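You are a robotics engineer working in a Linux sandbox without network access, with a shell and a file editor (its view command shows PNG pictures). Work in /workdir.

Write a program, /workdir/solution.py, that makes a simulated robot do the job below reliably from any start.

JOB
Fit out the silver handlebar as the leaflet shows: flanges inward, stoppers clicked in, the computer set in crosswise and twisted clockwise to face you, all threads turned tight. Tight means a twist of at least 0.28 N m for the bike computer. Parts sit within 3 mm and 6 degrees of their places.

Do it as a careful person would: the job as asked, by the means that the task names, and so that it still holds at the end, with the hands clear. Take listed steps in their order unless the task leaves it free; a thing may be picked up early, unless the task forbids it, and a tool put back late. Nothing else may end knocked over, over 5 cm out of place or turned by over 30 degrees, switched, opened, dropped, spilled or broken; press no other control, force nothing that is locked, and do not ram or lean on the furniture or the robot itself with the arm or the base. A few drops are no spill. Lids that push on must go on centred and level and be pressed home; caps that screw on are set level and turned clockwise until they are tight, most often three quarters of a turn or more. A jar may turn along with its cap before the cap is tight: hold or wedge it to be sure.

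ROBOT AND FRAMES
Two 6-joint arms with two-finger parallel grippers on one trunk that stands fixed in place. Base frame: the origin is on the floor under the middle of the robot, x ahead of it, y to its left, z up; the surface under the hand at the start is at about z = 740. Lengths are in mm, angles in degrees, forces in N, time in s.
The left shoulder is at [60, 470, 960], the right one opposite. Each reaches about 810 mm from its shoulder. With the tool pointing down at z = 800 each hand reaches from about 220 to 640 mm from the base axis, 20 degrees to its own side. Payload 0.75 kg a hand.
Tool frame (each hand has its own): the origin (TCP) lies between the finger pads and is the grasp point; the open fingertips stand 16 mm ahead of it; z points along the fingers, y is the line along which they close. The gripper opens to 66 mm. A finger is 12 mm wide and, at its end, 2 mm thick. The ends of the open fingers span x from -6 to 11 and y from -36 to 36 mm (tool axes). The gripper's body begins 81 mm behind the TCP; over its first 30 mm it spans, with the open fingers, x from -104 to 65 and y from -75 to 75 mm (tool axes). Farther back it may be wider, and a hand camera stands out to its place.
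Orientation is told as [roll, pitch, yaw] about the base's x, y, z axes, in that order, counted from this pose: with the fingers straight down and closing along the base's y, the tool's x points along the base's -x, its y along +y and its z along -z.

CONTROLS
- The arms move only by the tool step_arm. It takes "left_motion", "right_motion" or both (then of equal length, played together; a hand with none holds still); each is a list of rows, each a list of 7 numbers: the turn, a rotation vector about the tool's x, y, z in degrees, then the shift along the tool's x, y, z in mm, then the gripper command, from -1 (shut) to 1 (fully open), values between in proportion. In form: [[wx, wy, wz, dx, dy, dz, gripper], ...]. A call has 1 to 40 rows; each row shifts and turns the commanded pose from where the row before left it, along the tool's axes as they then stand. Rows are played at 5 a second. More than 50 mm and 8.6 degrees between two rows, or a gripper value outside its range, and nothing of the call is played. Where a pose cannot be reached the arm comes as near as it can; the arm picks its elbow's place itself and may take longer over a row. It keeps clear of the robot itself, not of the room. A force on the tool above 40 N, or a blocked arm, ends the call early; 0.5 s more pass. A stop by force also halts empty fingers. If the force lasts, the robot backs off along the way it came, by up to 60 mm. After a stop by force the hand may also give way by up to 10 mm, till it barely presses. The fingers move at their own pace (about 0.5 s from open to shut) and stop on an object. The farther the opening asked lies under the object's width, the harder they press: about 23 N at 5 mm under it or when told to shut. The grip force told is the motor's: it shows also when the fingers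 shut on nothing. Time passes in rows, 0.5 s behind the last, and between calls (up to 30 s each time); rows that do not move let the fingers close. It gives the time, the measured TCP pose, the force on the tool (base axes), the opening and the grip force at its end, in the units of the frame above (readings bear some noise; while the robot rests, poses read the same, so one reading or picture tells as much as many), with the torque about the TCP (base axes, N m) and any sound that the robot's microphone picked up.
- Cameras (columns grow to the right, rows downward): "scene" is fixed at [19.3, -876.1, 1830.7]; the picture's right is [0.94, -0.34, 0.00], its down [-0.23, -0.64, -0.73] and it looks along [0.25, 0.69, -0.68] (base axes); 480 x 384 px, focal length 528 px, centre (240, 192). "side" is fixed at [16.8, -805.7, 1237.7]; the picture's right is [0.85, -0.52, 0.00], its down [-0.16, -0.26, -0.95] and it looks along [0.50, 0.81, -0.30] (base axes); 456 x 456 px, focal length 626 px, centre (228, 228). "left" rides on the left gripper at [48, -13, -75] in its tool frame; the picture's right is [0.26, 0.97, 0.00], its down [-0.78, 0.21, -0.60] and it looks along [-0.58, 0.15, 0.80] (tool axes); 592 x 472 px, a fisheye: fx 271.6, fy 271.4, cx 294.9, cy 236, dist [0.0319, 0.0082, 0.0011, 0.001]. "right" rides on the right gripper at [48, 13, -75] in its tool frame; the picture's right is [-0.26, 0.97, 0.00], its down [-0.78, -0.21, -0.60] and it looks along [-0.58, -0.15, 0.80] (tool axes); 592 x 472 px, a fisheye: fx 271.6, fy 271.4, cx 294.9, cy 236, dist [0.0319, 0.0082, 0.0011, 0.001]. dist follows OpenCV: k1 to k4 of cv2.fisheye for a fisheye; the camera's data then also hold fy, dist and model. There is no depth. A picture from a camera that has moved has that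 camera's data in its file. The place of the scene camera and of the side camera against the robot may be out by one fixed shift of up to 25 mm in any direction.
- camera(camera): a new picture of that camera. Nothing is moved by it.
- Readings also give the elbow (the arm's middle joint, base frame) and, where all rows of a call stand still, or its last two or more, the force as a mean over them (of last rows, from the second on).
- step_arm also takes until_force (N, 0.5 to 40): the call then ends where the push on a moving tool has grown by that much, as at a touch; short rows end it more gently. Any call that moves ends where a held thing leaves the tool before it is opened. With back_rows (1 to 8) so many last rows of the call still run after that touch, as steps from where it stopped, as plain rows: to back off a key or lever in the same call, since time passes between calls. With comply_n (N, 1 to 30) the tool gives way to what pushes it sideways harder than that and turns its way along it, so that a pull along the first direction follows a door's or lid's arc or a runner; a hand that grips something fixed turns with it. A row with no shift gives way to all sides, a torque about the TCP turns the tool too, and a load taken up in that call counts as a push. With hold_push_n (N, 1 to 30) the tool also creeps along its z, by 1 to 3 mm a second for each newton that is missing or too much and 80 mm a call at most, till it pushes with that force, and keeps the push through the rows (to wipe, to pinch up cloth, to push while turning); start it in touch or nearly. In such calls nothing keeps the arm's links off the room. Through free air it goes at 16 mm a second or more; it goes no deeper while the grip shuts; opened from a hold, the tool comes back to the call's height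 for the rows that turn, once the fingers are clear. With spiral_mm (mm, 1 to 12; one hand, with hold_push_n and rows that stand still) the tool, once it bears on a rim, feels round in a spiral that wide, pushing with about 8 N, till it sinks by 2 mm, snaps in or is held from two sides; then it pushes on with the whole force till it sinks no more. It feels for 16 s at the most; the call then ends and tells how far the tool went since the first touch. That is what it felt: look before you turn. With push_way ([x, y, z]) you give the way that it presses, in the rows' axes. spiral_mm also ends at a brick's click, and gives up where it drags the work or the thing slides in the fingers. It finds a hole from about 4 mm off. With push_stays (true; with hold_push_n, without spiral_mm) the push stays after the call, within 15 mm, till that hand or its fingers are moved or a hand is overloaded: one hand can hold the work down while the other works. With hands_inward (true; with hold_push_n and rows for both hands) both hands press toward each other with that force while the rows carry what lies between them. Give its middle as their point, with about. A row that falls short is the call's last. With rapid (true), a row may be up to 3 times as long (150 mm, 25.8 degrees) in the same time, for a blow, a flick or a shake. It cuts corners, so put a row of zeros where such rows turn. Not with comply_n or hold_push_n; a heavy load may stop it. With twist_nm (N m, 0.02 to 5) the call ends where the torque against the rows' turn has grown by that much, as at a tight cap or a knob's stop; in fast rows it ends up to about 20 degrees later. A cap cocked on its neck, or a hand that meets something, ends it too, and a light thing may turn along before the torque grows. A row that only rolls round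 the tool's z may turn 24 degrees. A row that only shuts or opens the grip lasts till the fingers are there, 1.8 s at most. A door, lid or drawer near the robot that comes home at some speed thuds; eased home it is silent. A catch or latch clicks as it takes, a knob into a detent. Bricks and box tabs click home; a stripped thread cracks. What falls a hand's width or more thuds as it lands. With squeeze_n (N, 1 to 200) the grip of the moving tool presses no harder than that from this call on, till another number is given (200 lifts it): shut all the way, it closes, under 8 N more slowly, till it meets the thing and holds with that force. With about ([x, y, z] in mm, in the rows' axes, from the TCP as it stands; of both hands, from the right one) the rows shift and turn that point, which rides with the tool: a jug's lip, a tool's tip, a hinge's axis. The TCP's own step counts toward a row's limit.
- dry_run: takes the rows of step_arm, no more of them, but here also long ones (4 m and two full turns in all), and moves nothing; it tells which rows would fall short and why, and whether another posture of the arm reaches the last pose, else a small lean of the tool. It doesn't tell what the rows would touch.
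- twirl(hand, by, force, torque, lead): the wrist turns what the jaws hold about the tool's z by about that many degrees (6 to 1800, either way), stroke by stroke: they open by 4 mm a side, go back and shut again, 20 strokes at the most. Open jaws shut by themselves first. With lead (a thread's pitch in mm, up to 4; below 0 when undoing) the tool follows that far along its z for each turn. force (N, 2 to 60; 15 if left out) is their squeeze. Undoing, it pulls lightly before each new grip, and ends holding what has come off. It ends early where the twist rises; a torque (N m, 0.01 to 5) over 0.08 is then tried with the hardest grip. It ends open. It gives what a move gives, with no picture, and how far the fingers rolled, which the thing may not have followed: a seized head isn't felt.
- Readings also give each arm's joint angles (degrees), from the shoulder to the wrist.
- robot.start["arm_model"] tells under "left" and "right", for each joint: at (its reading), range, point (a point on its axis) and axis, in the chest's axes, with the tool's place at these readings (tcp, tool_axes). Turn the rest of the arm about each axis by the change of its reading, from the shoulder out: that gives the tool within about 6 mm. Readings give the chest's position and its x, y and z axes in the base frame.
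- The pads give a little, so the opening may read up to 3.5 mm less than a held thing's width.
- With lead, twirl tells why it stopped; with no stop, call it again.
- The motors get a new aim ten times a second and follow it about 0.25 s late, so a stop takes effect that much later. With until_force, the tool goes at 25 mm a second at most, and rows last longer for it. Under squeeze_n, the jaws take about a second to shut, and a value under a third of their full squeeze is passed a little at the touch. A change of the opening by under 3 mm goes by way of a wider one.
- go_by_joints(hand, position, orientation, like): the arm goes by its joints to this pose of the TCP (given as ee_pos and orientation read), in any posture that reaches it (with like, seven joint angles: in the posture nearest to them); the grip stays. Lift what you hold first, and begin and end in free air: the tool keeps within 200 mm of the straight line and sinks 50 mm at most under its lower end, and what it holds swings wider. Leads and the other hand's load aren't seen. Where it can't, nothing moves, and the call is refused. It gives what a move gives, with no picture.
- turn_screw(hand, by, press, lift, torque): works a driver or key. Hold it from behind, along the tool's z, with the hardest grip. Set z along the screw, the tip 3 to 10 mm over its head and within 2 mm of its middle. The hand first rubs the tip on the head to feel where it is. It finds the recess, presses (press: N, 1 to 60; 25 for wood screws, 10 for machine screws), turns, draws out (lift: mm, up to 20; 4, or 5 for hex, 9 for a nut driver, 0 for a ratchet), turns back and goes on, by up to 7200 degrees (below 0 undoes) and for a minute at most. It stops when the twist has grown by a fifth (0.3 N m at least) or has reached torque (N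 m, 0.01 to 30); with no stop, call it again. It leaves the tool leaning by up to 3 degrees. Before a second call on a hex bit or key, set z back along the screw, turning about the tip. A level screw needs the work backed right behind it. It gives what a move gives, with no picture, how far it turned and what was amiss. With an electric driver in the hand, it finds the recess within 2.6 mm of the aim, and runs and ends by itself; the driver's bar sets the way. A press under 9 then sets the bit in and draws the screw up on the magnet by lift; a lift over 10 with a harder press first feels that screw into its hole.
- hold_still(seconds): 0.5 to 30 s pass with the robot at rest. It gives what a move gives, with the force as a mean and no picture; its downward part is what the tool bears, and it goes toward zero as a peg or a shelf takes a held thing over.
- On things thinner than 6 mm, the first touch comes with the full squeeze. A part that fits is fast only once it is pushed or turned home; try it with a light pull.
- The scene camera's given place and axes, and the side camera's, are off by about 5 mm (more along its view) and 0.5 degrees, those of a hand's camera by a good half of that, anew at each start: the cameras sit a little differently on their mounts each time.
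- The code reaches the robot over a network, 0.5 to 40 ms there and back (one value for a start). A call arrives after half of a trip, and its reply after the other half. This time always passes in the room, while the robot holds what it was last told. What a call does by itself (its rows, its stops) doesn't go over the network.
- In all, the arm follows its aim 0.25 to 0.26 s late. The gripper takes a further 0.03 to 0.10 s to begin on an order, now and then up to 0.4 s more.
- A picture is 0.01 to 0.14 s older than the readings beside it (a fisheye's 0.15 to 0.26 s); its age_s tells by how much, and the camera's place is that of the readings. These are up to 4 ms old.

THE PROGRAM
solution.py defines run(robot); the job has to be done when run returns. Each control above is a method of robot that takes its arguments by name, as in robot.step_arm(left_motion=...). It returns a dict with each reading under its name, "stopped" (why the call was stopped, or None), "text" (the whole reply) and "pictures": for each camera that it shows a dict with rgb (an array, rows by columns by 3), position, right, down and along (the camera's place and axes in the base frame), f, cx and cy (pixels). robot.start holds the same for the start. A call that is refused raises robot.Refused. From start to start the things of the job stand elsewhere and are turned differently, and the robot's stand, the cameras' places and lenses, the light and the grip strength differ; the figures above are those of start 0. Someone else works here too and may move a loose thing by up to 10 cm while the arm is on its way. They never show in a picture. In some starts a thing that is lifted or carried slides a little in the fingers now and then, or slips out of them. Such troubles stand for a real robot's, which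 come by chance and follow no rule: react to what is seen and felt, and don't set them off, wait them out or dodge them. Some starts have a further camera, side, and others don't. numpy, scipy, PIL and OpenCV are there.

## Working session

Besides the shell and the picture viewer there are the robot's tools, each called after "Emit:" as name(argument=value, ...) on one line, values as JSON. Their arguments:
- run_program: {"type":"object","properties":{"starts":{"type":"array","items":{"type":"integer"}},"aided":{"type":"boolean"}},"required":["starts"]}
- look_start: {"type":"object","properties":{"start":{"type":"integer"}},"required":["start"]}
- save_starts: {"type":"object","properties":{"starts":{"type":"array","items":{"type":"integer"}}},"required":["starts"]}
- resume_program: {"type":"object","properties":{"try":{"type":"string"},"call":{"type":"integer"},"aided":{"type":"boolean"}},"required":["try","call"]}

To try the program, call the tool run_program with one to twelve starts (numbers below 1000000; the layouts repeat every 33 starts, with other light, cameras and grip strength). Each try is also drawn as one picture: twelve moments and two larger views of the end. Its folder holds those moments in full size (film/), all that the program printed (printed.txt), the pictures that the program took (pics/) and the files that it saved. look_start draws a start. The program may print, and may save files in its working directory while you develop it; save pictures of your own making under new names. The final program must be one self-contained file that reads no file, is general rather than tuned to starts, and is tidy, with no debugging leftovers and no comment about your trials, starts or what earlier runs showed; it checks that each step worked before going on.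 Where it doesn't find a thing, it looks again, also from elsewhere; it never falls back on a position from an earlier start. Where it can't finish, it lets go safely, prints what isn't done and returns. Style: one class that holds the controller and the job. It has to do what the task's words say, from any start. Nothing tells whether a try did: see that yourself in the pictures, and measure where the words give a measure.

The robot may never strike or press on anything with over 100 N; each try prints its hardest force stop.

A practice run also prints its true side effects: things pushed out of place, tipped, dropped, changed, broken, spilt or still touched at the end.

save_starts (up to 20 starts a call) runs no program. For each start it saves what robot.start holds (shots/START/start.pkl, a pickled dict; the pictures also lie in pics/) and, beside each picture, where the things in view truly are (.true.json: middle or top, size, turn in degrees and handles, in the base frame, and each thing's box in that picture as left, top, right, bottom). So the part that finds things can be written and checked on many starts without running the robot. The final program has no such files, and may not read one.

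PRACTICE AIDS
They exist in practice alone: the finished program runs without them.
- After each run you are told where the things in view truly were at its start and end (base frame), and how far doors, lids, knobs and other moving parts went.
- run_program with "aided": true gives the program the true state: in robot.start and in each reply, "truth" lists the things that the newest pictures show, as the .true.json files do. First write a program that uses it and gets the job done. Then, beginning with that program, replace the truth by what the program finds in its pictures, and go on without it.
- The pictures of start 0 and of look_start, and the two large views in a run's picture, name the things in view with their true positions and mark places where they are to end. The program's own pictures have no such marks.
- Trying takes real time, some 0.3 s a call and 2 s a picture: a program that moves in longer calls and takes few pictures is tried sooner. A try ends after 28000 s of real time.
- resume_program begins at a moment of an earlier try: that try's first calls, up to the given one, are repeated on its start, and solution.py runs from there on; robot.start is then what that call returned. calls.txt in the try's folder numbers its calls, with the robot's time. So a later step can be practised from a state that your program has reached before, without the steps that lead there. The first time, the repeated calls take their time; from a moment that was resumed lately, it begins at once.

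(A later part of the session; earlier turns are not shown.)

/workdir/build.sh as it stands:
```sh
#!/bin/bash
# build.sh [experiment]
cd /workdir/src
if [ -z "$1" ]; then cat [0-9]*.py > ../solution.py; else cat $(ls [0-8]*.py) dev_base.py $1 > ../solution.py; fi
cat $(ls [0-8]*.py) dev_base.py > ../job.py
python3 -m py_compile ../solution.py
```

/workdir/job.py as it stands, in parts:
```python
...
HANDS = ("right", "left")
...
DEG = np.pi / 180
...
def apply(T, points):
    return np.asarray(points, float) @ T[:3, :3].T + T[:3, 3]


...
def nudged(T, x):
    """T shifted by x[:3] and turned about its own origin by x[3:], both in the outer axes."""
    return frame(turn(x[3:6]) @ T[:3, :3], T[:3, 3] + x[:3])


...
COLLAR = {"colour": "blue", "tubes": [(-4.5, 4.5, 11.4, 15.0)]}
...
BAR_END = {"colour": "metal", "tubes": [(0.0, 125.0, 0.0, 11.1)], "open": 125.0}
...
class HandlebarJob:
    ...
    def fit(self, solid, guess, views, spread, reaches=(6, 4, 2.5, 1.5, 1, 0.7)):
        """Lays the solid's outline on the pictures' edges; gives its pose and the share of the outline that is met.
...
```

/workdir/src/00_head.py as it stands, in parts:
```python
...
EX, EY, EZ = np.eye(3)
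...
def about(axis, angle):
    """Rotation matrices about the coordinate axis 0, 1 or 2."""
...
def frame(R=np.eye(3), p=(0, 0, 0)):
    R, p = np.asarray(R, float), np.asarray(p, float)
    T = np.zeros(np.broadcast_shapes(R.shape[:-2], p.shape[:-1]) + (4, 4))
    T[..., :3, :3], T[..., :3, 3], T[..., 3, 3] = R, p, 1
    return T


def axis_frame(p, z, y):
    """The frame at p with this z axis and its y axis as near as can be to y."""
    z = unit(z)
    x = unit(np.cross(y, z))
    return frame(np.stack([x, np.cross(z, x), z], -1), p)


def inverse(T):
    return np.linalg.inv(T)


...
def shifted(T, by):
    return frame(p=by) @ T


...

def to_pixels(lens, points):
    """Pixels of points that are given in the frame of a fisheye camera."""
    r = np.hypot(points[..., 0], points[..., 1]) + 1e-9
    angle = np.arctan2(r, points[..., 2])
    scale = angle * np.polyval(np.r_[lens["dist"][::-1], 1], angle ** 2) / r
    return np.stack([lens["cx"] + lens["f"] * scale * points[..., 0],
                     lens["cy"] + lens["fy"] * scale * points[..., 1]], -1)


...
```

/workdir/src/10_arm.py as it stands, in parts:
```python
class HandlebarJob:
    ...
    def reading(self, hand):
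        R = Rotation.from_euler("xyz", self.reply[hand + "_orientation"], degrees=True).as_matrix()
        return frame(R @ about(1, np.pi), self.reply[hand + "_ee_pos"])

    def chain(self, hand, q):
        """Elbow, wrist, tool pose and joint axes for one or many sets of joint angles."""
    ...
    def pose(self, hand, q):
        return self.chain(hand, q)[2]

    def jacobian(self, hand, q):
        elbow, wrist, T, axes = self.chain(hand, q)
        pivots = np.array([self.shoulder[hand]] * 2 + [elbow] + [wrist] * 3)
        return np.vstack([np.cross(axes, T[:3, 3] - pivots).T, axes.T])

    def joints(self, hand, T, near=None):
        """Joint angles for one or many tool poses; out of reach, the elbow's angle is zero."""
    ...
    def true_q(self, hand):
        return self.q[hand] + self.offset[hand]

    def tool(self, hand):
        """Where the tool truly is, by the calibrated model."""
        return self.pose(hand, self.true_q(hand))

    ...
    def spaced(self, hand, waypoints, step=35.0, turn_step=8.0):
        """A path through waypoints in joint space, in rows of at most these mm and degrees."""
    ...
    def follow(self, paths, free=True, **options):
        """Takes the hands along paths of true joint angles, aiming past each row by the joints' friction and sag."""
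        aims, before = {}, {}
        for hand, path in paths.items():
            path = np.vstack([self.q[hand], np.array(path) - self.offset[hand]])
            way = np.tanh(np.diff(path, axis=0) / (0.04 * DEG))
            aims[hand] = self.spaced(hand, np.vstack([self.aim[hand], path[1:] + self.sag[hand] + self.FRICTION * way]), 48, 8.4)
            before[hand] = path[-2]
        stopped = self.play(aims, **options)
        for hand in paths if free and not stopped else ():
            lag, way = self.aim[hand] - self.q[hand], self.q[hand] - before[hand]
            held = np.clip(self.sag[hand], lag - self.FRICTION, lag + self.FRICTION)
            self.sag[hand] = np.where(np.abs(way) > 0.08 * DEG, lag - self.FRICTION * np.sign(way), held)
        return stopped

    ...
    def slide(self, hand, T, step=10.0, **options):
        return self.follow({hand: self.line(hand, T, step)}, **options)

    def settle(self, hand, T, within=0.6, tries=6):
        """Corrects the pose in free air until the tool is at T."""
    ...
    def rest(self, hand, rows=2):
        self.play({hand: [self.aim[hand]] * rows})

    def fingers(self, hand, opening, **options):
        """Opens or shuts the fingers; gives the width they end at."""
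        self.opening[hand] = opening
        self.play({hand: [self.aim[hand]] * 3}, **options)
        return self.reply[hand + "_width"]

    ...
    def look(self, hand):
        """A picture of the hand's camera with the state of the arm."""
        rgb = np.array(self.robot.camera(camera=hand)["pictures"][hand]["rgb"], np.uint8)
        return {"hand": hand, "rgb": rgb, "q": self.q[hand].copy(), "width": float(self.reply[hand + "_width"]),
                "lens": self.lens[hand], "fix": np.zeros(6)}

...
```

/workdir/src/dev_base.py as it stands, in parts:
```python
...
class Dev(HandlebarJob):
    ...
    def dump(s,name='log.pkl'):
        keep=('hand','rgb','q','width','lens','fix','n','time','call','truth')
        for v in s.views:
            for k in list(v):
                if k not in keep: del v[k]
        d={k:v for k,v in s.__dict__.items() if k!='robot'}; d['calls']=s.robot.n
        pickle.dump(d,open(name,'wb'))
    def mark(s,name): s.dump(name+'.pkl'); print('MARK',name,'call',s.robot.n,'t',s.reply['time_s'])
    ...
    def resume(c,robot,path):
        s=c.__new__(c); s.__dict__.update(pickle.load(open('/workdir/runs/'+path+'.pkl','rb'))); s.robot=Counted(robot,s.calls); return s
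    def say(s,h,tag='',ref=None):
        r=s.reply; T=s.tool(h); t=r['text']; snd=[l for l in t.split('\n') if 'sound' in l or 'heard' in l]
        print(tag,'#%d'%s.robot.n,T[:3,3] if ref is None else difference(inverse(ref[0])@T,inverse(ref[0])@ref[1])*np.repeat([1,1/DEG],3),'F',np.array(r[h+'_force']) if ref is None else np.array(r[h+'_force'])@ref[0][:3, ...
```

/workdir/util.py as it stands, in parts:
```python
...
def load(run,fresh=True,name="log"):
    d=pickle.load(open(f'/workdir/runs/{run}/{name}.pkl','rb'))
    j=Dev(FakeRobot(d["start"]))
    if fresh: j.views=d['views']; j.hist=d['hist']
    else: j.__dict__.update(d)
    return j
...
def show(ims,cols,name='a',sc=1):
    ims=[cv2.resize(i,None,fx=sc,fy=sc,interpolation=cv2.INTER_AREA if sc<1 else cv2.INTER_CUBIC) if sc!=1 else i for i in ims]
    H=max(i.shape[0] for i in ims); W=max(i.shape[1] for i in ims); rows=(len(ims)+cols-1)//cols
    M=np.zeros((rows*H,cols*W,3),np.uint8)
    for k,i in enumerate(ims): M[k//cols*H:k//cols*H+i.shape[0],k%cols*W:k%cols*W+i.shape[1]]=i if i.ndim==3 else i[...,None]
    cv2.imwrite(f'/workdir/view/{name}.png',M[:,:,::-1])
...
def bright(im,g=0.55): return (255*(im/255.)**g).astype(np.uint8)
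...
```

Emit:
run_program(starts=[13], aided=true)

```text
start 13: the program ran to its end; ended at 104 s after 98 calls; force stops 0; side effects: none; picture: runs/007_start13/film.png
truly, at the start (base frame, mm): lock collar middle [271.0, 202.0, 772.0], turned -174.0 degrees; lock collar middle [295.0, 15.0, 772.0], turned 7.0 degrees; flanged grip middle [283.0, 108.0, 772.0], turned 3.0 degrees; lock collar middle [345.0, -232.0, 772.0], turned 175.0 degrees; lock collar middle [334.0, -419.0, 772.0], turned -4.0 degrees; flanged grip middle [340.0, -326.0, 772.0], turned -8.0 degrees; bar end stopper middle [428.0, 297.0, 753.0], turned 151.0 degrees; bar end stopper middle [275.0, -159.0, 753.0], turned -27.0 degrees; bike computer middle [446.0, -284.0, 750.0], turned 22.0 degrees; left grip rest middle [288.0, 71.0, 756.0], turned -83.0 degrees; right grip rest middle [337.0, -363.0, 756.0], turned -94.0 degrees
truly, at the end (base frame, mm): lock collar middle [271.0, 202.0, 772.0], turned -174.0 degrees; lock collar middle [295.0, 15.0, 772.0], turned 7.0 degrees; flanged grip middle [283.0, 108.0, 772.0], turned 3.0 degrees; lock collar middle [345.0, -232.0, 772.0], turned 175.0 degrees; lock collar middle [334.0, -419.0, 772.0], turned -4.0 degrees; flanged grip middle [340.0, -326.0, 772.0], turned -8.0 degrees; bar end stopper middle [428.0, 297.0, 753.0], turned 151.0 degrees; bar end stopper middle [275.0, -159.0, 753.0], turned -27.0 degrees; bike computer middle [446.0, -284.0, 750.0], turned 22.0 degrees; cassette lockring middle [298.0, 572.0, 765.0], turned -90.0 degrees; left grip rest middle [288.0, 71.0, 756.0], turned -83.0 degrees; sprocket spacer middle [450.0, 556.0, 767.0], turned -90.0 degrees; handlebar leaflet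 middle [667.0, -101.0, 873.0], turned -93.0 degrees; eleven tooth sprocket middle [298.0, 657.0, 766.0], turned -90.0 degrees; sprocket spacer middle [450.0, 628.0, 767.0], turned -90.0 degrees; right grip rest middle [337.0, -363.0, 756.0], turned -94.0 degrees
1506 [ 0.17  0.34  0.09 -0.75  0.09 -0.69] [ 1.22  0.05 -0.11 -3.53  0.76  0.51]
MARK cal call 41 t 49.4
0.15/0.26 1.07/0.21 1.06/0.24 1.53/0.25 1.26/0.59 0.66/0.29
3.19/0.15 1.28/0.21 2.48/0.36 1.27/0.06 2.30/0.64 0.85/0.38
2.89/0.37 1.54/0.37 1.31/0.15 0.15/0.29 2.27/0.42 0.87/0.30
2.33/0.43 0.95/0.07 0.76/0.14 0.76/0.24 1.99/0.57 1.29/0.24
1.53/0.16 0.93/0.16 1.44/0.19 0.71/0.17 0.99/0.14 1.05/0.14
1.34/0.04 1.11/0.04 1.22/0.56 1.21/0.07 1.11/0.13 1.47/0.36
7.21/0.98 0.47/0.53 1.93/0.38 1.49/0.26 0.46/0.23 0.73/0.29
1.11/0.26 0.78/0.17 0.83/0.26 1.42/0.55 1.14/0.39 0.84/0.21
2.57/0.24 0.64/0.14 0.67/0.37 1.26/0.19 0.73/0.23 0.94/0.18
time_s: 104.2
left_ee_pos: [301.3, 476.4, 1000.8]
left_orientation: [2.8, -0.9, -1.8]
left_force: [0.4, -0.4, 0.1]
left_wrist_torque: [-0.02, -0.01, 0.01]
left_width: 66.0
left_finger_force: 0.0
left_joint angles: [0.8, -21.7, 0.0, 123.4, -2.9, 77.5, -0.5]
left_elbow: [4.1, 471.1, 1259.6]
right_ee_pos: [397.5, -100.8, 954.6]
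right_orientation: [0.9, -20.5, 58.7]
right_force: [-3.7, -3.7, -0.1]
right_wrist_torque: [-0.02, -0.03, -0.03]
right_width: 65.9
right_finger_force: 0.2
right_joint angles: [45.4, 17.2, 0.0, 89.7, 6.8, 53.5, -16.7]
right_elbow: [159.6, -366.0, 1229.2]
right joints allow a turn about the tool's z of: [190.0, -150.0]
chest position: [-0.0, -0.1, 960.0]
chest axes: [[1.0, 0.0, 0.0], [0.0, 1.0, 0.0], [0.0, 0.0, 1.0]]
```

```bash
cd /workdir; python3 - <<'E'
from util import *
j=load('007_start13'); H=j.hist; h='right'
H=H[-57:]
for k in list(range(1,19))+list(range(20,32)):
    a,q=H[k][1][h],H[k][2][h]; a0,q0=H[k-1][1][h],H[k-1][2][h]
    print(' | '.join('%5.2f %5.2f %5.2f'%((a-a0)[i]/DEG,(q-q0)[i]/DEG,(a-q)[i]/DEG) for i in range(6)), '%.1f'%(H[k][0]['time_s']-H[k-1][0]['time_s']))
E
```

```text
-0.07 -0.02  0.23 |  0.76  0.74  0.49 | -2.05 -2.02 -0.70 |  1.05  0.84 -0.59 |  1.16  0.92  0.28 | -0.22 -0.55  0.42 0.9
 0.08  0.06  0.26 | -0.29  0.04  0.16 |  0.06 -0.26 -0.38 | -0.30 -0.20 -0.69 |  0.08  0.32  0.04 |  0.76  0.56  0.62 0.8
-0.18 -0.03  0.11 | -0.55  0.01 -0.40 |  0.88  0.19  0.31 |  0.40  0.07 -0.36 | -0.40 -0.47  0.11 | -0.68 -0.26  0.21 0.7
 0.11 -0.01  0.24 | -0.10 -0.02 -0.48 | -0.06  0.27 -0.02 |  0.07  0.36 -0.64 |  0.39  0.03  0.48 |  0.37 -0.20  0.77 0.8
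 0.03  0.02  0.25 |  0.17 -0.01 -0.30 | -0.90 -0.26 -0.66 | -0.54 -0.49 -0.70 |  0.21  0.54  0.14 |  0.67  0.77  0.67 0.7
-0.04  0.02  0.19 |  0.11 -0.06 -0.14 |  0.54  0.06 -0.18 |  0.47  0.13 -0.36 | -0.50 -0.55  0.20 | -0.98 -0.34  0.03 0.7
-0.34 -0.05 -0.11 | -1.77 -1.21 -0.69 |  2.28  1.51  0.59 |  0.05  0.07 -0.38 | -0.57 -0.22 -0.16 | -0.31 -0.29  0.01 1.0
-0.04  0.01 -0.15 | -0.07 -0.39 -0.38 |  0.59  0.95  0.23 | -0.07  0.01 -0.45 | -0.36 -0.56  0.04 |  0.11 -0.10  0.22 0.7
-0.05  0.06 -0.26 |  1.40  0.38  0.65 | -1.02 -0.09 -0.70 | -0.02 -0.03 -0.44 |  0.36  0.21  0.20 |  0.52  0.17  0.57 0.8
-0.12 -0.04 -0.35 | -1.15 -0.00 -0.50 | -0.27 -0.53 -0.44 |  0.08 -0.01 -0.35 | -0.10  0.17 -0.08 | -0.52  0.07 -0.02 0.7
-0.08 -0.16 -0.28 | -0.05 -0.22 -0.33 |  0.92  0.19  0.30 |  0.01  0.23 -0.57 | -0.34 -0.58  0.16 | -0.16 -0.38  0.19 0.7
 0.42 -0.02  0.16 |  1.24  0.35  0.57 |  0.06 -0.01  0.37 | -0.45  0.03 -1.06 |  0.56  0.61  0.11 |  0.66 -0.04  0.90 0.8
-0.92 -0.68 -0.07 |  0.19  0.48  0.28 | -0.84  0.03 -0.50 | -0.22 -0.25 -1.03 | -0.49 -0.47  0.09 | -0.83 -0.55  0.62 0.8
 0.48  0.16  0.25 | -1.39 -0.64 -0.48 | -0.21 -0.03 -0.68 |  0.24 -0.07 -0.71 |  0.30  0.22  0.17 |  0.60  0.60  0.63 0.7
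-0.34 -0.00 -0.09 |  1.45  0.48  0.49 | -0.18 -0.08 -0.77 |  0.10  0.11 -0.72 | -0.24 -0.45  0.38 | -0.88 -0.46  0.21 0.8
 0.01  0.00 -0.08 | -1.23  0.01 -0.76 | -0.09 -0.28 -0.57 | -0.16 -0.11 -0.77 |  0.53  0.69  0.22 |  0.38  0.06  0.53 0.7
-0.00  0.00 -0.08 | -0.14 -0.30 -0.60 |  0.85  0.02  0.26 |  0.36  0.17 -0.59 | -0.48 -0.41  0.15 | -0.28  0.02  0.24 0.8
-0.01 -0.03 -0.06 |  1.25  0.18  0.47 |  0.17  0.28  0.14 | -0.32 -0.26 -0.65 |  0.25 -0.08  0.48 | -0.04 -0.20  0.40 0.8
 0.41 -0.04  0.36 | -1.38 -0.18 -1.24 | -1.73 -1.45 -1.12 | -0.73 -0.47 -1.23 |  0.92  0.59  0.54 |  0.33  0.63  0.79 1.0
 0.12 -0.01  0.49 | -0.09 -0.04 -1.29 | -0.28 -0.38 -1.03 |  0.11  0.00 -1.12 |  0.33  0.43  0.44 | -0.74 -0.41  0.45 0.7
 0.13  0.17  0.46 | -0.01 -0.10 -1.21 |  0.75  0.04 -0.31 | -0.01  0.01 -1.14 | -0.26 -0.14  0.32 |  0.54  0.16  0.82 0.8
-0.33 -0.00  0.13 |  0.97  0.02 -0.26 |  0.03  0.14 -0.42 | -0.03  0.01 -1.18 |  0.19 -0.25  0.76 | -0.48 -0.00  0.34 0.7
 0.00 -0.01  0.14 | -0.14  0.01 -0.41 | -0.73 -0.18 -0.98 | -0.02  0.05 -1.25 |  0.46  0.97  0.25 | -0.03 -0.02  0.33 0.7
 0.03 -0.01  0.18 | -0.12  0.04 -0.56 |  0.75 -0.06 -0.17 | -0.07 -0.05 -1.27 | -0.83 -0.79  0.21 |  0.03  0.00  0.36 0.8
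-0.26 -0.15  0.08 | -1.20 -0.49 -1.27 |  2.28  1.99  0.12 |  0.04  0.00 -1.23 | -1.49 -1.40  0.12 | -0.23 -0.27  0.40 0.7
 0.08  0.03  0.13 | -0.03 -0.13 -1.17 |  0.29  0.55 -0.14 | -0.01  0.00 -1.24 | -0.09 -0.42  0.44 |  0.50  0.02  0.88 0.7
-0.07 -0.02  0.08 |  1.13  0.01 -0.04 | -0.92 -0.01 -1.04 | -0.00 -0.02 -1.23 |  0.48  0.31  0.62 |  0.02 -0.01  0.91 0.8
 0.03 -0.01  0.11 |  0.00  0.04 -0.08 | -0.24 -0.30 -0.99 |  0.05 -0.00 -1.17 | -0.03  0.26  0.34 |  0.04  0.10  0.85 0.7
 0.02  0.00  0.13 | -0.24  0.01 -0.33 |  0.67 -0.07 -0.25 |  0.01  0.02 -1.18 | -0.40 -0.24  0.18 | -0.42 -0.00  0.43 0.8
-0.01 -0.01  0.13 | -0.13  0.04 -0.50 |  0.12 -0.04 -0.08 | -0.05  0.00 -1.24 |  0.08 -0.00  0.27 |  0.00 -0.01  0.44 0.7
```

```bash
cd /workdir; python3 - <<'E'
from util import *
j=load('006_start13'); H=j.hist; h='right'
for k in list(range(19,27))+list(range(44,56)):
    r=H[k][0]; print(r['time_s'],r[h+'_ee_pos'],r[h+'_orientation'],np.array(r[h+'_joint angles'])[[0,1,3,4,5,6]],H[k][2][h]/DEG, (H[k][1][h]-H[k][2][h])/DEG)
E
```

```text
33.0 [278.9, -161.5, 960.2] [0.2, 10.2, -0.3] [50.4 10.3 96.7  8.2 79.5 48.7] [50.43 21.54 85.47  8.15 79.44 48.8 ] [ 0.17  0.38 -0.52 -0.31  0.17 -0.05]
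35.7 [398.7, -297.5, 998.5] [0.6, -49.5, -0.3] [ 42.5 -13.7 131.  -57.8  36.9  82.6] [ 42.52  -2.48 119.74 -57.96  36.92  82.8 ] [-0.23 -0.15  0.1  -0.81  0.16  0.28]
36.6 [398.7, -297.5, 998.5] [0.5, -49.6, 0.0] [ 42.5 -13.8 131.1 -58.1  36.8  82.7] [ 42.48  -2.55 119.85 -58.15  36.72  82.76] [-0.19 -0.09 -0.01 -0.62  0.36  0.32]
38.8 [398.6, -297.7, 998.3] [0.5, -49.6, 0.0] [ 42.5 -13.8 131.1 -58.1  36.8  82.7] [ 42.46  -2.57 119.91 -58.19  36.68  82.8 ] [-0.17 -0.07 -0.08 -0.58  0.39  0.28]
41.2 [398.7, -298.0, 998.4] [0.8, -49.7, -0.6] [ 42.5 -13.8 131.2 -58.2  36.8  83.2] [ 42.53  -2.54 119.92 -58.45  36.85  83.46] [-0.23 -0.1  -0.08 -0.32  0.22 -0.38]
43.6 [398.5, -298.4, 998.4] [0.7, -49.7, -0.5] [ 42.5 -13.9 131.2 -58.3  36.8  83.2] [ 42.5   -2.6  119.99 -58.45  36.86  83.37] [-0.21 -0.03 -0.15 -0.32  0.21 -0.29]
45.8 [398.5, -297.8, 998.3] [1.0, -49.7, -0.5] [ 42.4 -13.9 131.3 -58.3  36.6  83.2] [ 42.43  -2.65 120.06 -58.4   36.5   83.3 ] [-0.13  0.02 -0.22 -0.37  0.58 -0.22]
48.2 [398.5, -298.1, 998.2] [0.9, -49.7, -0.5] [ 42.4 -13.9 131.3 -58.3  36.6  83.2] [ 42.44  -2.64 120.06 -58.44  36.59  83.35] [-0.14  0.   -0.22 -0.32  0.48 -0.27]
85.1 [468.6, -396.3, 942.8] [1.1, -0.6, 89.9] [  9.8  14.6  93.4   0.8  73.  -80.3] [  9.86  25.84  82.18   0.82  72.96 -80.29] [-0.16 -0.89 -0.15 -0.82  0.06 -0.01]
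86.3 [465.6, -401.1, 925.3] [2.1, 0.7, 92.0] [  9.8  15.8  95.2  -0.5  71.1 -82. ] [  9.85  27.02  84.    -0.43  71.16 -81.99] [ 0.38  0.05  0.36 -1.28 -0.09  0.1 ]
87.6 [465.1, -401.2, 924.5] [2.2, 0.7, 92.1] [  9.9  15.8  95.4  -0.5  71.1 -82.1] [  9.85  27.04  84.13  -0.42  71.1  -82.1 ] [ 0.39  0.03  0.23 -1.29 -0.04  0.21]
88.8 [466.1, -388.9, 947.8] [-0.3, -3.0, 91.1] [  9.9  13.   94.7   3.   71.5 -82.1] [  9.9   24.26  83.51   3.08  71.49 -82.15] [ 0.37 -1.28 -0.63 -0.85 -0.05  0.75]
90.1 [466.2, -388.5, 948.3] [-0.3, -3.0, 91.0] [  9.9  13.   94.7   3.1  71.5 -82.1] [  9.95  24.26  83.42   3.07  71.58 -81.99] [ 0.32 -1.27 -0.53 -0.85 -0.14  0.59]
91.4 [486.3, -410.0, 966.3] [-4.5, -0.7, 91.1] [  8.   12.6  91.7   0.1  71.1 -83.2] [  7.95  23.91  80.41   0.17  71.13 -83.17] [-0.09 -0.76 -0.11 -1.43 -0.6   0.41]
92.8 [486.7, -410.2, 966.8] [-4.6, -0.7, 91.1] [  7.9  12.6  91.6   0.1  71.1 -83.2] [  7.92  23.89  80.34   0.16  71.11 -83.19] [-0.06 -0.74 -0.04 -1.42 -0.58  0.43]
94.7 [456.9, -393.0, 930.6] [4.7, -0.9, 88.2] [ 10.1  15.6  94.5   1.9  74.3 -78.8] [ 10.08  26.82  83.33   1.92  74.28 -78.75] [ 0.39  0.07  0.25 -0.8   0.22  0.73]
96.0 [456.5, -393.1, 929.8] [4.9, -0.9, 88.1] [ 10.1  15.7  94.6   1.9  74.4 -78.7] [ 10.05  26.92  83.36   1.96  74.35 -78.69] [ 0.42 -0.03  0.22 -0.84  0.15  0.67]
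96.8 [456.3, -410.4, 929.9] [5.5, 0.8, 88.1] [  8.5  15.7  94.6   0.1  75.3 -79.7] [  8.46  26.96  83.31   0.21  75.28 -79.66] [ 0.09 -0.32 -0.1  -1.49  0.02  0.32]
98.1 [456.4, -410.7, 929.9] [5.5, 0.9, 88.2] [  8.5  15.7  94.5   0.1  75.3 -79.8] [  8.47  26.98  83.28   0.1   75.31 -79.71] [ 0.09 -0.34 -0.07 -1.38 -0.01  0.37]
99.3 [465.6, -395.4, 958.1] [-0.2, 0.3, 92.2] [ 10.6  12.5  93.4  -0.3  73.9 -81.6] [ 10.59  23.78  82.1   -0.34  73.97 -81.51] [ 0.09 -1.08 -0.69 -0.83 -0.14 -0.18]
```

```bash
cd /workdir; python3 - <<'E'
s=open('src/10_arm.py').read()
s=s.replace('''            self.sag[hand] = np.where(np.abs(way) > 0.08 * DEG, lag - self.FRICTION * np.sign(way), held)
''','''            seen = np.where(np.abs(way) > 0.1 * DEG, lag - self.FRICTION * np.sign(way), held)
            self.sag[hand] += (seen - self.sag[hand]) * (0.8 if len(paths[hand]) > 4 else 0.4)
''')
open('src/10_arm.py','w').write(s)
s=open('src/00_head.py').read()
s=s.replace('''def to_pixels''','''def holding(part, along=0.0, roll=0.0, pitch=0.0, depth=3.0):
    """The tool pose whose pads lie across the part's z axis, with the camera on the side that this axis points to."""
    across = np.array([[0, -1, 0], [0, 0, -1], [1, 0, 0]])
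    return part @ frame(about(2, roll * DEG) @ across @ about(1, pitch * DEG), along * EZ) @ frame(p=(-3.5, 0, -depth))


def to_pixels''')
open('src/00_head.py','w').write(s)
E
cat > src/e3.py <<'E'
def go(j,T):
    j.follow({h:j.spaced(h,[j.true_q(h),j.joints(h,T[h],j.true_q(h))],30,7) for h in T})
def run(robot):
    j=Dev.resume(robot,'007_start13/cal')
    try: body(j)
    finally: j.dump()
def level(T,flip=1): return axis_frame(T[:3,3],flip*T[:3,2],EZ)
def body(j):
    h='right'
    B=axis_frame([462.4,-473.6,863.2],[.106,1,0],EZ); V=[]
    for al,ro,pi,up in ((-20,0,0,60),(-30,25,15,40),(-30,-25,15,40)):
        go(j,{h:shifted(holding(B,al,ro,pi),[0,0,up])}); j.rest(h,1); V.append(j.look(h))
    B,sh=j.fit(BAR_END,B,V,[5,5,5,2,2,.1]); print('bar',B[:3,3],B[:3,2],sh)
    C=axis_frame([334,-419,772],[.07,1,0],EZ); V=[]
    go(j,{h:shifted(holding(C),[0,0,150])})
    for up in (70,30):
        j.slide(h,shifted(holding(C),[0,0,up])); j.rest(h,1); V.append(j.look(h))
        C,sh=j.fit(COLLAR,C,V,[5,5,5,5,5,.1]); print('collar',C[:3,3],C[:3,2],sh); C=level(C)
    G=holding(C); j.opening[h]=46
    j.settle(h,shifted(G,[0,0,20]),1,3); j.slide(h,G,5); j.settle(h,G,.8,4); j.say(h,'at',(C,G)); j.look(h)
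    print(j.fingers(h,0)); j.say(h,'shut',(C,G)); j.look(h)
    I=inverse(j.tool(h))@C
    j.slide(h,shifted(G,[0,0,40])); go(j,{h:shifted(G,[0,0,170])}); j.rest(h,1); v=j.look(h)
    F,sh=j.fit(COLLAR,j.tool(h)@I,[v],[2,2,2,5,5,.1]); print('inhand',I[:3,3],I[:3,2],'->',(inverse(j.tool(h))@F)[:3,3],(inverse(j.tool(h))@F)[:3,2],sh)
    I=inverse(j.tool(h))@F
    pre=B@frame(p=[0,0,-18])@inverse(I)
    go(j,{h:shifted(pre,[0,0,70])}); j.slide(h,pre); j.settle(h,pre,.8,4); v=j.look(h)
    B2,sh=j.fit(BAR_END,B,[v],[1.5,1.5,1.5,.3,.3,.1],(2,1.5,1,.7)); print('bar again',(inverse(B)@B2)[:3,3],sh)
    j.B,j.I=B2,I; j.mark('pre')
    B=B2
    for s in (-8,-2,4,10,20):
        T=B@frame(p=[0,0,s])@inverse(I)
        st=j.slide(h,T,2,free=s<-5,until_force=8); j.say(h,'s=%d'%s,(B,B@inverse(I))); j.look(h)
        if st: break
    print(j.reply['text'])
E
./build.sh e3.py
```

```text
(no output)
```

Emit:
resume_program(try="007_start13", call=41, aided=true)

```text
start 13: the program ran to its end; ended at 95 s after 45 calls; force stops 0; side effects: hb outer right is still touched; picture: runs/008_start13/film.png
truly, at the start (base frame, mm): lock collar middle [271.0, 202.0, 772.0], turned -174.0 degrees; lock collar middle [295.0, 15.0, 772.0], turned 7.0 degrees; flanged grip middle [283.0, 108.0, 772.0], turned 3.0 degrees; lock collar middle [345.0, -232.0, 772.0], turned 175.0 degrees; lock collar middle [334.0, -419.0, 772.0], turned -4.0 degrees; flanged grip middle [340.0, -326.0, 772.0], turned -8.0 degrees; bar end stopper middle [428.0, 297.0, 753.0], turned 151.0 degrees; bar end stopper middle [275.0, -159.0, 753.0], turned -27.0 degrees; bike computer middle [446.0, -284.0, 750.0], turned 22.0 degrees; left grip rest middle [288.0, 71.0, 756.0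], turned -83.0 degrees; right grip rest middle [337.0, -363.0, 756.0], turned -94.0 degrees
truly, at the end (base frame, mm): lock collar middle [271.0, 202.0, 772.0], turned -174.0 degrees; lock collar middle [295.0, 15.0, 772.0], turned 7.0 degrees; flanged grip middle [283.0, 108.0, 772.0], turned 3.0 degrees; lock collar middle [346.0, -231.0, 772.0], turned 173.0 degrees; lock collar middle [466.0, -478.0, 872.0], turned -99.0 degrees; flanged grip middle [340.0, -326.0, 772.0], turned -2.0 degrees; bar end stopper middle [428.0, 297.0, 753.0], turned 151.0 degrees; bar end stopper middle [275.0, -159.0, 753.0], turned -27.0 degrees; bike computer middle [446.0, -284.0, 750.0], turned 22.0 degrees; finned pad middle [400.0, -661.0, 771.0], turned -90.0 degrees; right grip rest middle [338.0, -363.0, 756.0], turned -93.0 degrees; pad board middle [400.0, -685.0, 752.0], turned -90.0 degrees; cassette lockring middle [298.0, 572.0, 765.0], turned -90.0 degrees; finned pad middle [400.0, -713.0, 771.0], turned -90.0 degrees; sprocket spacer middle [380.0, 592.0, 767.0], turned -90.0 degrees; eleven tooth sprocket middle [298.0, 657.0, 766.0], turned -90.0 degrees
bar [ 462.44 -475.09  861.4 ] [ 0.11  0.99 -0.  ] 0.84849334
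collar [ 331.16 -422.35  765.81] [ 0.05  1.   -0.03] 1.0
collar [ 331.46 -422.66  766.98] [ 0.06  1.   -0.  ] 0.77304965
at #65 [-0.06  0.26  0.28  0.05 -0.16 -0.18] F [ 1.66  0.2  -0.7 ] w 46.3
26.7
shut #67 [-0.93  0.15  0.73 -0.05 -0.06 -0.18] F [2.43 3.4  0.45] w 26.7
inhand [ 2.77 -0.94  3.15] [ 1. -0.  0.] -> [ 2.58 -0.91  4.32] [ 1.    0.04 -0.07] 0.7592593
bar again [-0.1   0.3  -0.23] 0.8333161
MARK pre call 76 t 83.3
s=-8 #77 [ 0.72 -0.52 -9.23 -0.01 -0.04 -0.08] F [ 3.63 -0.2  -0.89] w 26.7
s=-2 #79 [-2.14  2.07 -7.35  0.31 -0.35  0.  ] F [ 4.39 -0.1  -3.18] w 26.7
s=4 #81 [-2.35  2.19 -7.33  0.71 -0.94 -0.11] F [ 1.56  1.2  -5.19] w 26.7
s=10 #83 [-2.27  2.4  -7.44  0.92 -1.64 -0.12] F [ 2.05 -1.2  -7.26] w 26.7
  STOPPED 85 stopped in row 13 (right hand): the force on the tool changed by as much as was asked; the commanded pose now lies on the row's line, as far along as 
s=20 #85 [-1.64  3.43 -7.84  1.53 -2.18  0.36] F [ 1.16  0.2  -0.42] w 26.7
time_s: 94.5
left_ee_pos: [301.9, 476.3, 1000.6]
left_orientation: [2.6, -1.0, -1.6]
left_force: [0.9, 0.3, 0.2]
left_wrist_torque: [0.0, 0.04, 0.03]
left_width: 66.0
left_finger_force: 0.1
left_joint angles: [0.7, -21.7, 0.0, 123.4, -2.7, 77.3, -0.3]
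left_elbow: [6.0, 466.7, 1262.6]
right_ee_pos: [465.3, -484.5, 872.2]
right_orientation: [0.2, -5.0, -96.9]
right_force: [-1.2, -0.3, 0.2]
right_wrist_torque: [-0.01, -0.07, 0.01]
right_width: 26.7
right_finger_force: 31.8
right_joint angles: [0.4, 18.1, 0.0, 103.1, -5.8, 59.3, 100.3]
right_elbow: [210.8, -470.0, 1226.4]
right joints allow a turn about the tool's z of: [70.0, -270.0]
chest position: [-0.0, -0.1, 960.0]
chest axes: [[1.0, 0.0, 0.0], [0.0, 1.0, 0.0], [0.0, 0.0, 1.0]]
stopped in row 13 (right hand): the force on the tool changed by as much as was asked; the commanded pose now lies on the row's line, as far along as the tool got
```

```bash
cd /workdir; cat > t7.py <<'E'
from util import *
j=load('008_start13',False)
V=j.views[20:]
ims=[bright(v['rgb'],.7) for v in V]
show([ims[k] for k in (1,4,5,6)]+[cv2.resize(i[40:340,110:486],None,fx=1.573,fy=1.573,interpolation=cv2.INTER_CUBIC) for i in ims[7:12]],3,'a',.9)
for v in V[5:]:
    print([(t['centre'],t['yaw'],t['tilt']) for t in v['truth'] if t['name']=='lock collar' and t['centre'][1]<-400], apply(j.pose('right',v['q']+j.offset['right']),j.I[:3,3]))
E
python3 t7.py
```

```text
[([334.0, -419.0, 772.0], -4.0, 90)] [ 330.6  -423.26  765.92]
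[([335.0, -419.0, 772.0], 51.0, 90)] [ 331.49 -422.86  765.81]
[([330.0, -425.0, 940.0], -84.0, 89)] [ 328.06 -429.65  933.93]
[([464.0, -488.0, 868.0], -91.0, 86)] [ 461.11 -492.71  861.58]
[([464.0, -479.0, 868.0], -91.0, 86)] [ 460.84 -484.43  861.18]
[([466.0, -478.0, 871.0], -93.0, 86)] [ 463.87 -482.88  863.77]
[([467.0, -478.0, 871.0], -92.0, 85)] [ 464.12 -482.91  863.87]
[([467.0, -478.0, 871.0], -93.0, 85)] [ 464.06 -483.02  864.07]
[([466.0, -478.0, 872.0], -99.0, 85)] [ 463.37 -483.38  865.08]
```

View /workdir/view/a.png

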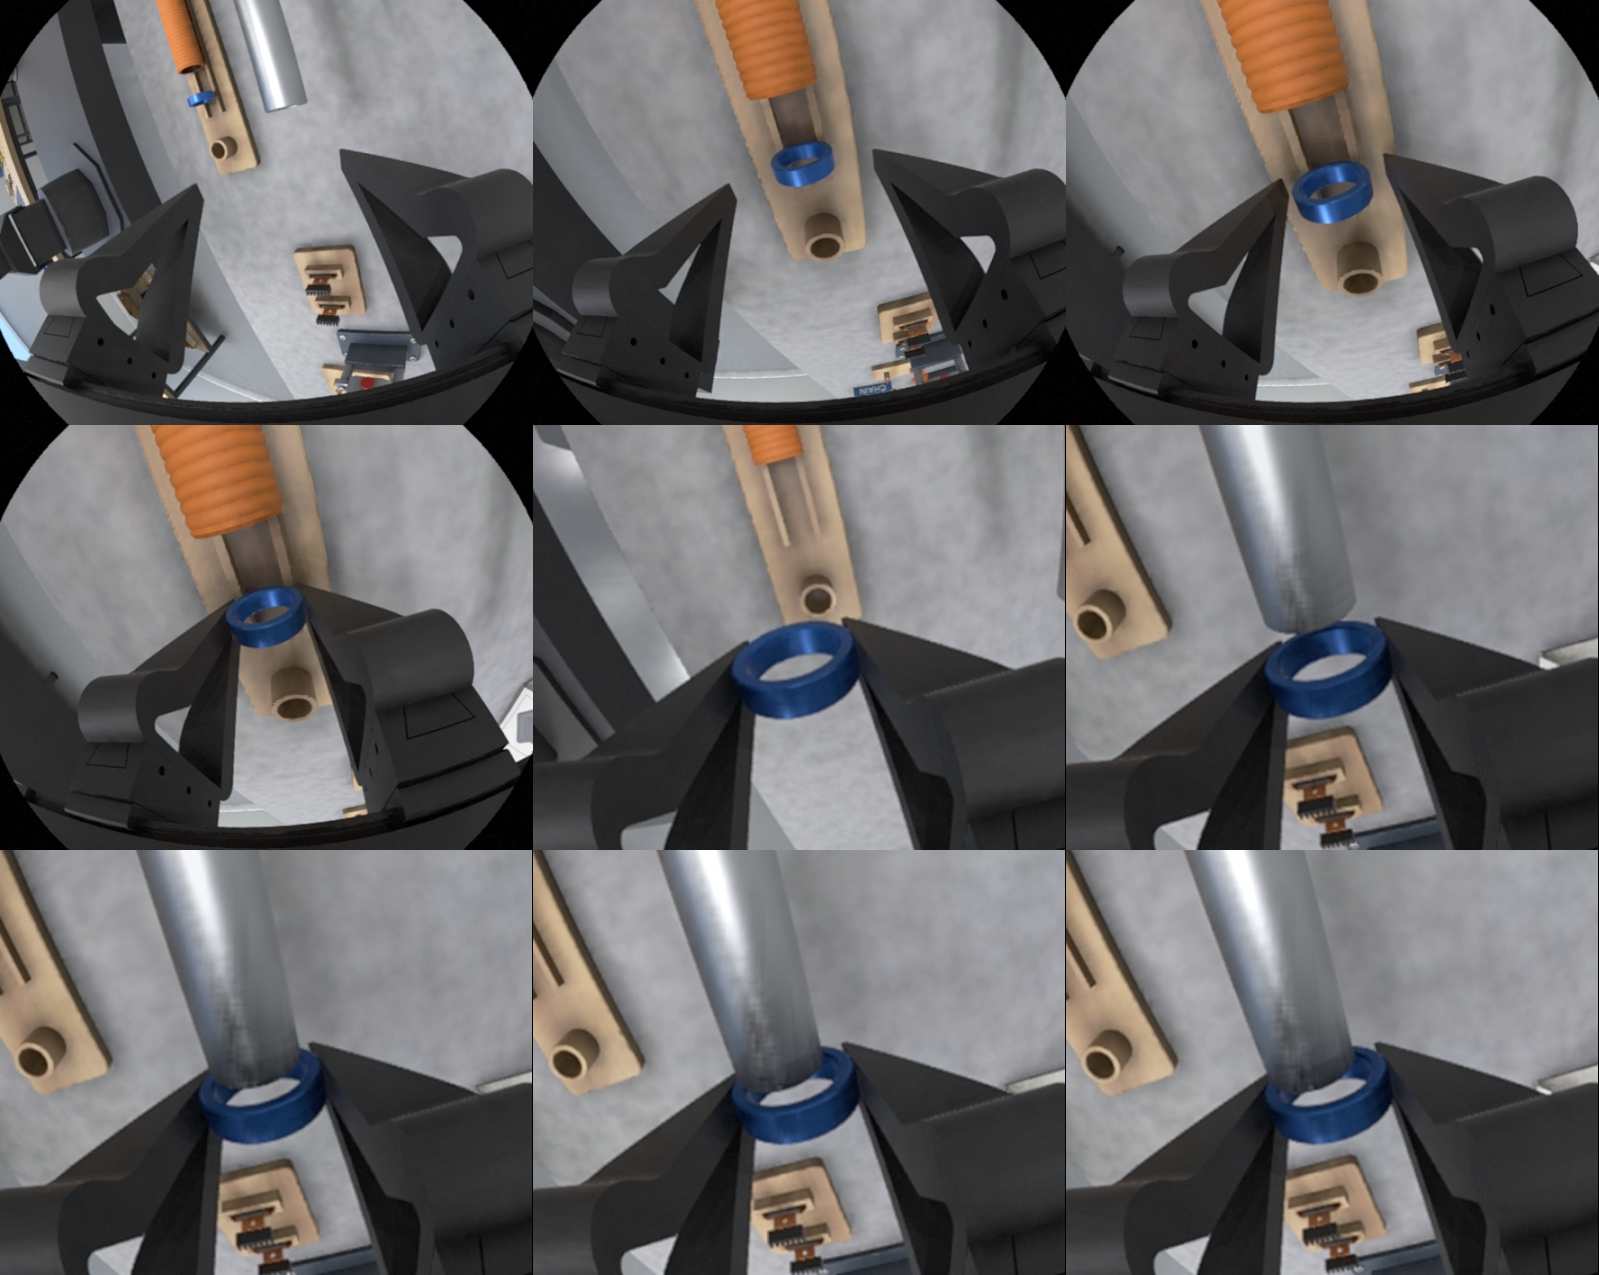

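```bash
cd /workdir; python3 - <<'E'
from util import *
h='right'
j=load('008_start13',False); H=j.hist
def tau(j,k):
    r,a,q=k; J=j.jacobian(h,q[h]); return J.T@np.r_[np.array(r[h+'_force'])/1000,r[h+'_wrist_torque']]
for k in H[-10:]: print((k[1][h]-k[2][h])/DEG, tau(j,k), k[0]['time_s'])
print(j.sag[h]/DEG)
for run in ('006_start13','006_start0','006_start3'):
  j=load(run); H=j.hist[-87:]
  for g in range(3):
    L=np.array([(k[1][h]-k[2][h]) for k in H[29*g+1:29*g+29]]); T=np.array([tau(j,k) for k in H[29*g+1:29*g+29]])
    print(run,g,np.array([np.polyfit(L[:,i],T[:,i],1)[0] for i in range(6)]),np.array([np.corrcoef(L[:,i],T[:,i])[0,1] for i in range(6)]),T.std(0),T.mean(0))
E
```

```text
[ 0.61 -0.31 -1.53 -1.33  0.91  1.62] [-0.09  0.63  0.73  0.01  0.01  0.07] 78.3
[ 0.56 -0.31 -1.37 -1.33  0.74  1.57] [ 0.36  0.61  0.21  0.23 -0.31  0.  ] 79.0
[-0.13 -0.16 -0.79 -1.66  0.2   0.17] [0.04 0.35 1.34 0.16 0.77 0.09] 80.7
[-0.15 -0.01  0.04 -1.64  0.27  0.5 ] [ 0.25 -0.69 -1.    0.08 -0.37 -0.  ] 82.6
[-0.15 -0.92  0.07 -1.58  0.43  0.64] [ 0.07 -0.23 -1.25  0.04 -0.71  0.06] 83.3
[ 0.39 -0.16 -0.88 -1.49  0.68  1.06] [-0.2   0.4   1.36 -0.07  0.72 -0.06] 85.2
[ 1.   -0.14 -0.78 -1.16  0.23  1.19] [-1.08  0.4   1.64 -0.46  0.89 -0.08] 86.5
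[ 1.64 -0.4  -0.31 -0.57  0.19  0.98] [-1.97 -0.23  0.51 -0.87  0.53 -0.09] 88.3
[ 2.4  -0.14 -0.65 -0.32  0.22  0.9 ] [-2.77  0.69  1.26 -1.2   0.57 -0.11] 90.9
[ 3.57  0.09 -0.93  0.27 -0.42  1.28] [-0.13 -0.05  0.31 -0.06  0.17 -0.  ] 94.5
[ 0.18 -0.56 -1.03 -1.51  0.68  0.82]
006_start13 0 [ -15.85  -39.88 -101.26   -1.55  -34.44   -6.11] [-0.32 -0.66 -0.75 -0.08 -0.26 -0.79] [0.17 0.58 0.9  0.1  0.48 0.05] [-0.01  0.17  0.21 -0.01  0.06  0.  ]
006_start13 1 [ -25.2   -11.48 -113.93  -20.48 -116.23   -5.79] [-0.42 -0.24 -0.75 -0.56 -0.75 -0.52] [0.24 0.46 1.11 0.14 0.69 0.05] [0.05 0.12 0.11 0.01 0.04 0.  ]
006_start13 2 [  2.44 -36.   -43.98  -7.39 -12.65  -3.72] [ 0.02 -0.67 -0.29 -0.26 -0.09 -0.43] [0.41 0.8  1.19 0.13 0.92 0.04] [-0.09  0.36  0.01 -0.03 -0.13 -0.  ]
006_start0 0 [-27.42 -43.76 -83.57  -2.66 -43.99  -5.92] [-0.43 -0.61 -0.72 -0.11 -0.28 -0.75] [0.23 0.63 0.97 0.12 0.5  0.04] [-0.1   0.16  0.08 -0.05 -0.02  0.01]
006_start0 1 [ -23.31  -19.12 -133.65   -2.74  -64.13   -4.88] [-0.36 -0.34 -0.83 -0.08 -0.37 -0.66] [0.28 0.49 1.1  0.12 0.66 0.04] [ 0.04  0.03 -0.01  0.01 -0.01 -0.  ]
006_start0 2 [   2.17  -19.03 -110.83    6.2    64.06   -4.42] [ 0.02 -0.38 -0.74  0.2   0.34 -0.56] [0.33 0.72 1.13 0.11 0.87 0.04] [-0.01  0.23 -0.03 -0.01 -0.11 -0.  ]
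006_start3 0 [ -23.53  -33.28 -112.47  -10.94   54.31   -7.91] [-0.35 -0.62 -0.91 -0.33  0.45 -0.79] [0.25 0.62 0.94 0.14 0.5  0.06] [0.   0.13 0.1  0.01 0.01 0.01]
006_start3 1 [ -19.75  -17.64 -139.21    3.75 -131.51   -7.34] [-0.29 -0.33 -0.82  0.12 -0.72 -0.87] [0.25 0.48 1.14 0.12 0.7  0.05] [ 0.05  0.08  0.02  0.   -0.01 -0.01]
006_start3 2 [  13.12  -22.74 -132.43   -6.41   46.22   -6.98] [ 0.09 -0.5  -0.78 -0.26  0.16 -0.64] [0.49 0.64 1.06 0.11 0.86 0.06] [-0.11  0.18 -0.09 -0.03 -0.14 -0.01]
```

```bash
cd /workdir; cat > t8.py <<'E'
from util import *
from scipy.optimize import least_squares
D=[]
for n in (0,3,13,24,41,55):
    j=load(f'006_start{n}'); H=j.hist
    for h in HANDS:
        A=[];Q=[];W=[]
        for k in range(2,len(H)):
            if np.abs(H[k][1][h]-H[k-1][1][h]).max()<1e-9 and np.abs(H[k-1][1][h]-H[k-2][1][h]).max()>1e-4:
                A.append(H[k][1][h]);Q.append(H[k][2][h]);W.append(H[k][2][h]-H[k-2][2][h])
        D.append((j,h,np.array(A),np.array(Q),np.array(W)))
def basis(j,h,Q):
    e,w,T,ax=j.chain(h,Q); sh=j.shoulder[h]
    piv=np.stack([0*e+sh,0*e+sh,e,w,w,w],1)
    pts=[e,w,w+100*T[:,:3,2],w+100*T[:,:3,2]-50*T[:,:3,0]]
    return [np.cross(ax,p[:,None]-piv)[...,2]/1000 for p in pts]
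def model(x,j,h,Q,W):
    b=basis(j,h,Q); s=np.zeros_like(Q)
    s[:,1]=x[0]*b[0][:,1]+x[1]*b[1][:,1]+x[2]*b[2][:,1]
    s[:,2]=x[3]*b[1][:,2]+x[4]*b[2][:,2]
    for k in (3,4): s[:,k]=x[2+k]*b[2][:,k]+x[4+k]*(b[3]-b[2])[:,k]
    s[:,5]=x[9]*b[3][:,5]
    return (s+x[10:16]*np.sign(W))*DEG
def res(x,flat=True):
    out=[]
    for i,(j,h,A,Q,W) in enumerate(D):
        e=x[16+6*i:22+6*i]; P=j.pose(h,A); P0=j.pose(h,j.joints(h,j.reading(h)))
        E=nudged(P0,e*np.repeat([1,DEG],3))@inverse(P0)
        r=(j.joints(h,E@P,Q)-Q-model(x,j,h,Q,W))/DEG*(np.abs(W)>.2*DEG)
        out.append(r)
    return np.concatenate(out).ravel() if flat else out
x=least_squares(res,np.zeros(16+6*len(D)),loss='soft_l1',f_scale=.2).x
print(x[:10],x[10:16]); 
for i,r in enumerate(res(x,False)): print(D[i][1],x[16+6*i:22+6*i],D[i][0].robot.start[D[i][1]+'_orientation'],r.std(0))
E
python3 t8.py
```

```text
[ 1.62  0.54  1.4   3.02 -0.93  9.04  4.72  1.34  1.37 13.39] [0.21 0.59 0.4  0.09 0.07 0.27]
right [ 1.24  0.09  6.97  0.07 -1.23 -0.14] [-0.1, 1.1, 0.1] [0.11 0.21 0.29 0.15 0.23 0.24]
left [ 0.32  0.03  5.83 -0.17 -1.1  -0.02] [0.0, 1.1, 0.0] [0.15 0.24 0.27 0.15 0.18 0.23]
right [ 0.96  0.53  7.12 -0.03 -1.23 -0.03] [-0.1, 1.1, -0.2] [0.09 0.17 0.17 0.16 0.18 0.24]
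left [-0.66  0.41  4.92  0.04 -0.89 -0.11] [0.0, 0.9, 0.1] [0.11 0.15 0.11 0.21 0.19 0.27]
right [-0.57  0.13  8.96  1.15 -0.69  0.03] [-1.0, 0.7, 0.2] [0.12 0.26 0.35 0.17 0.25 0.23]
left [-2.52  1.43  9.71 -1.15 -0.74 -0.16] [1.1, 0.7, -0.3] [0.12 0.17 0.28 0.18 0.23 0.23]
right [ 0.44  0.73  8.69  0.96 -0.8  -0.02] [-0.9, 0.7, 0.3] [0.12 0.21 0.31 0.15 0.2  0.27]
left [ 0.28  0.1  10.87 -1.14 -0.87  0.02] [0.9, 0.7, -0.2] [0.13 0.18 0.12 0.14 0.16 0.24]
right [-0.18  0.04  9.2   1.19 -0.73 -0.08] [-1.1, 0.6, 0.4] [0.11 0.18 0.28 0.14 0.25 0.23]
left [-0.37 -0.26  8.75 -0.98 -0.85 -0.05] [1.0, 0.8, -0.1] [0.2  0.15 0.16 0.26 0.15 0.32]
right [-0.2   0.14  8.82  1.06 -0.92 -0.06] [-0.9, 0.7, 0.2] [0.12 0.19 0.18 0.16 0.21 0.24]
left [-0.15 -0.64  8.5  -0.91 -1.07 -0.06] [0.9, 0.9, -0.2] [0.18 0.18 0.16 0.14 0.15 0.3 ]
```

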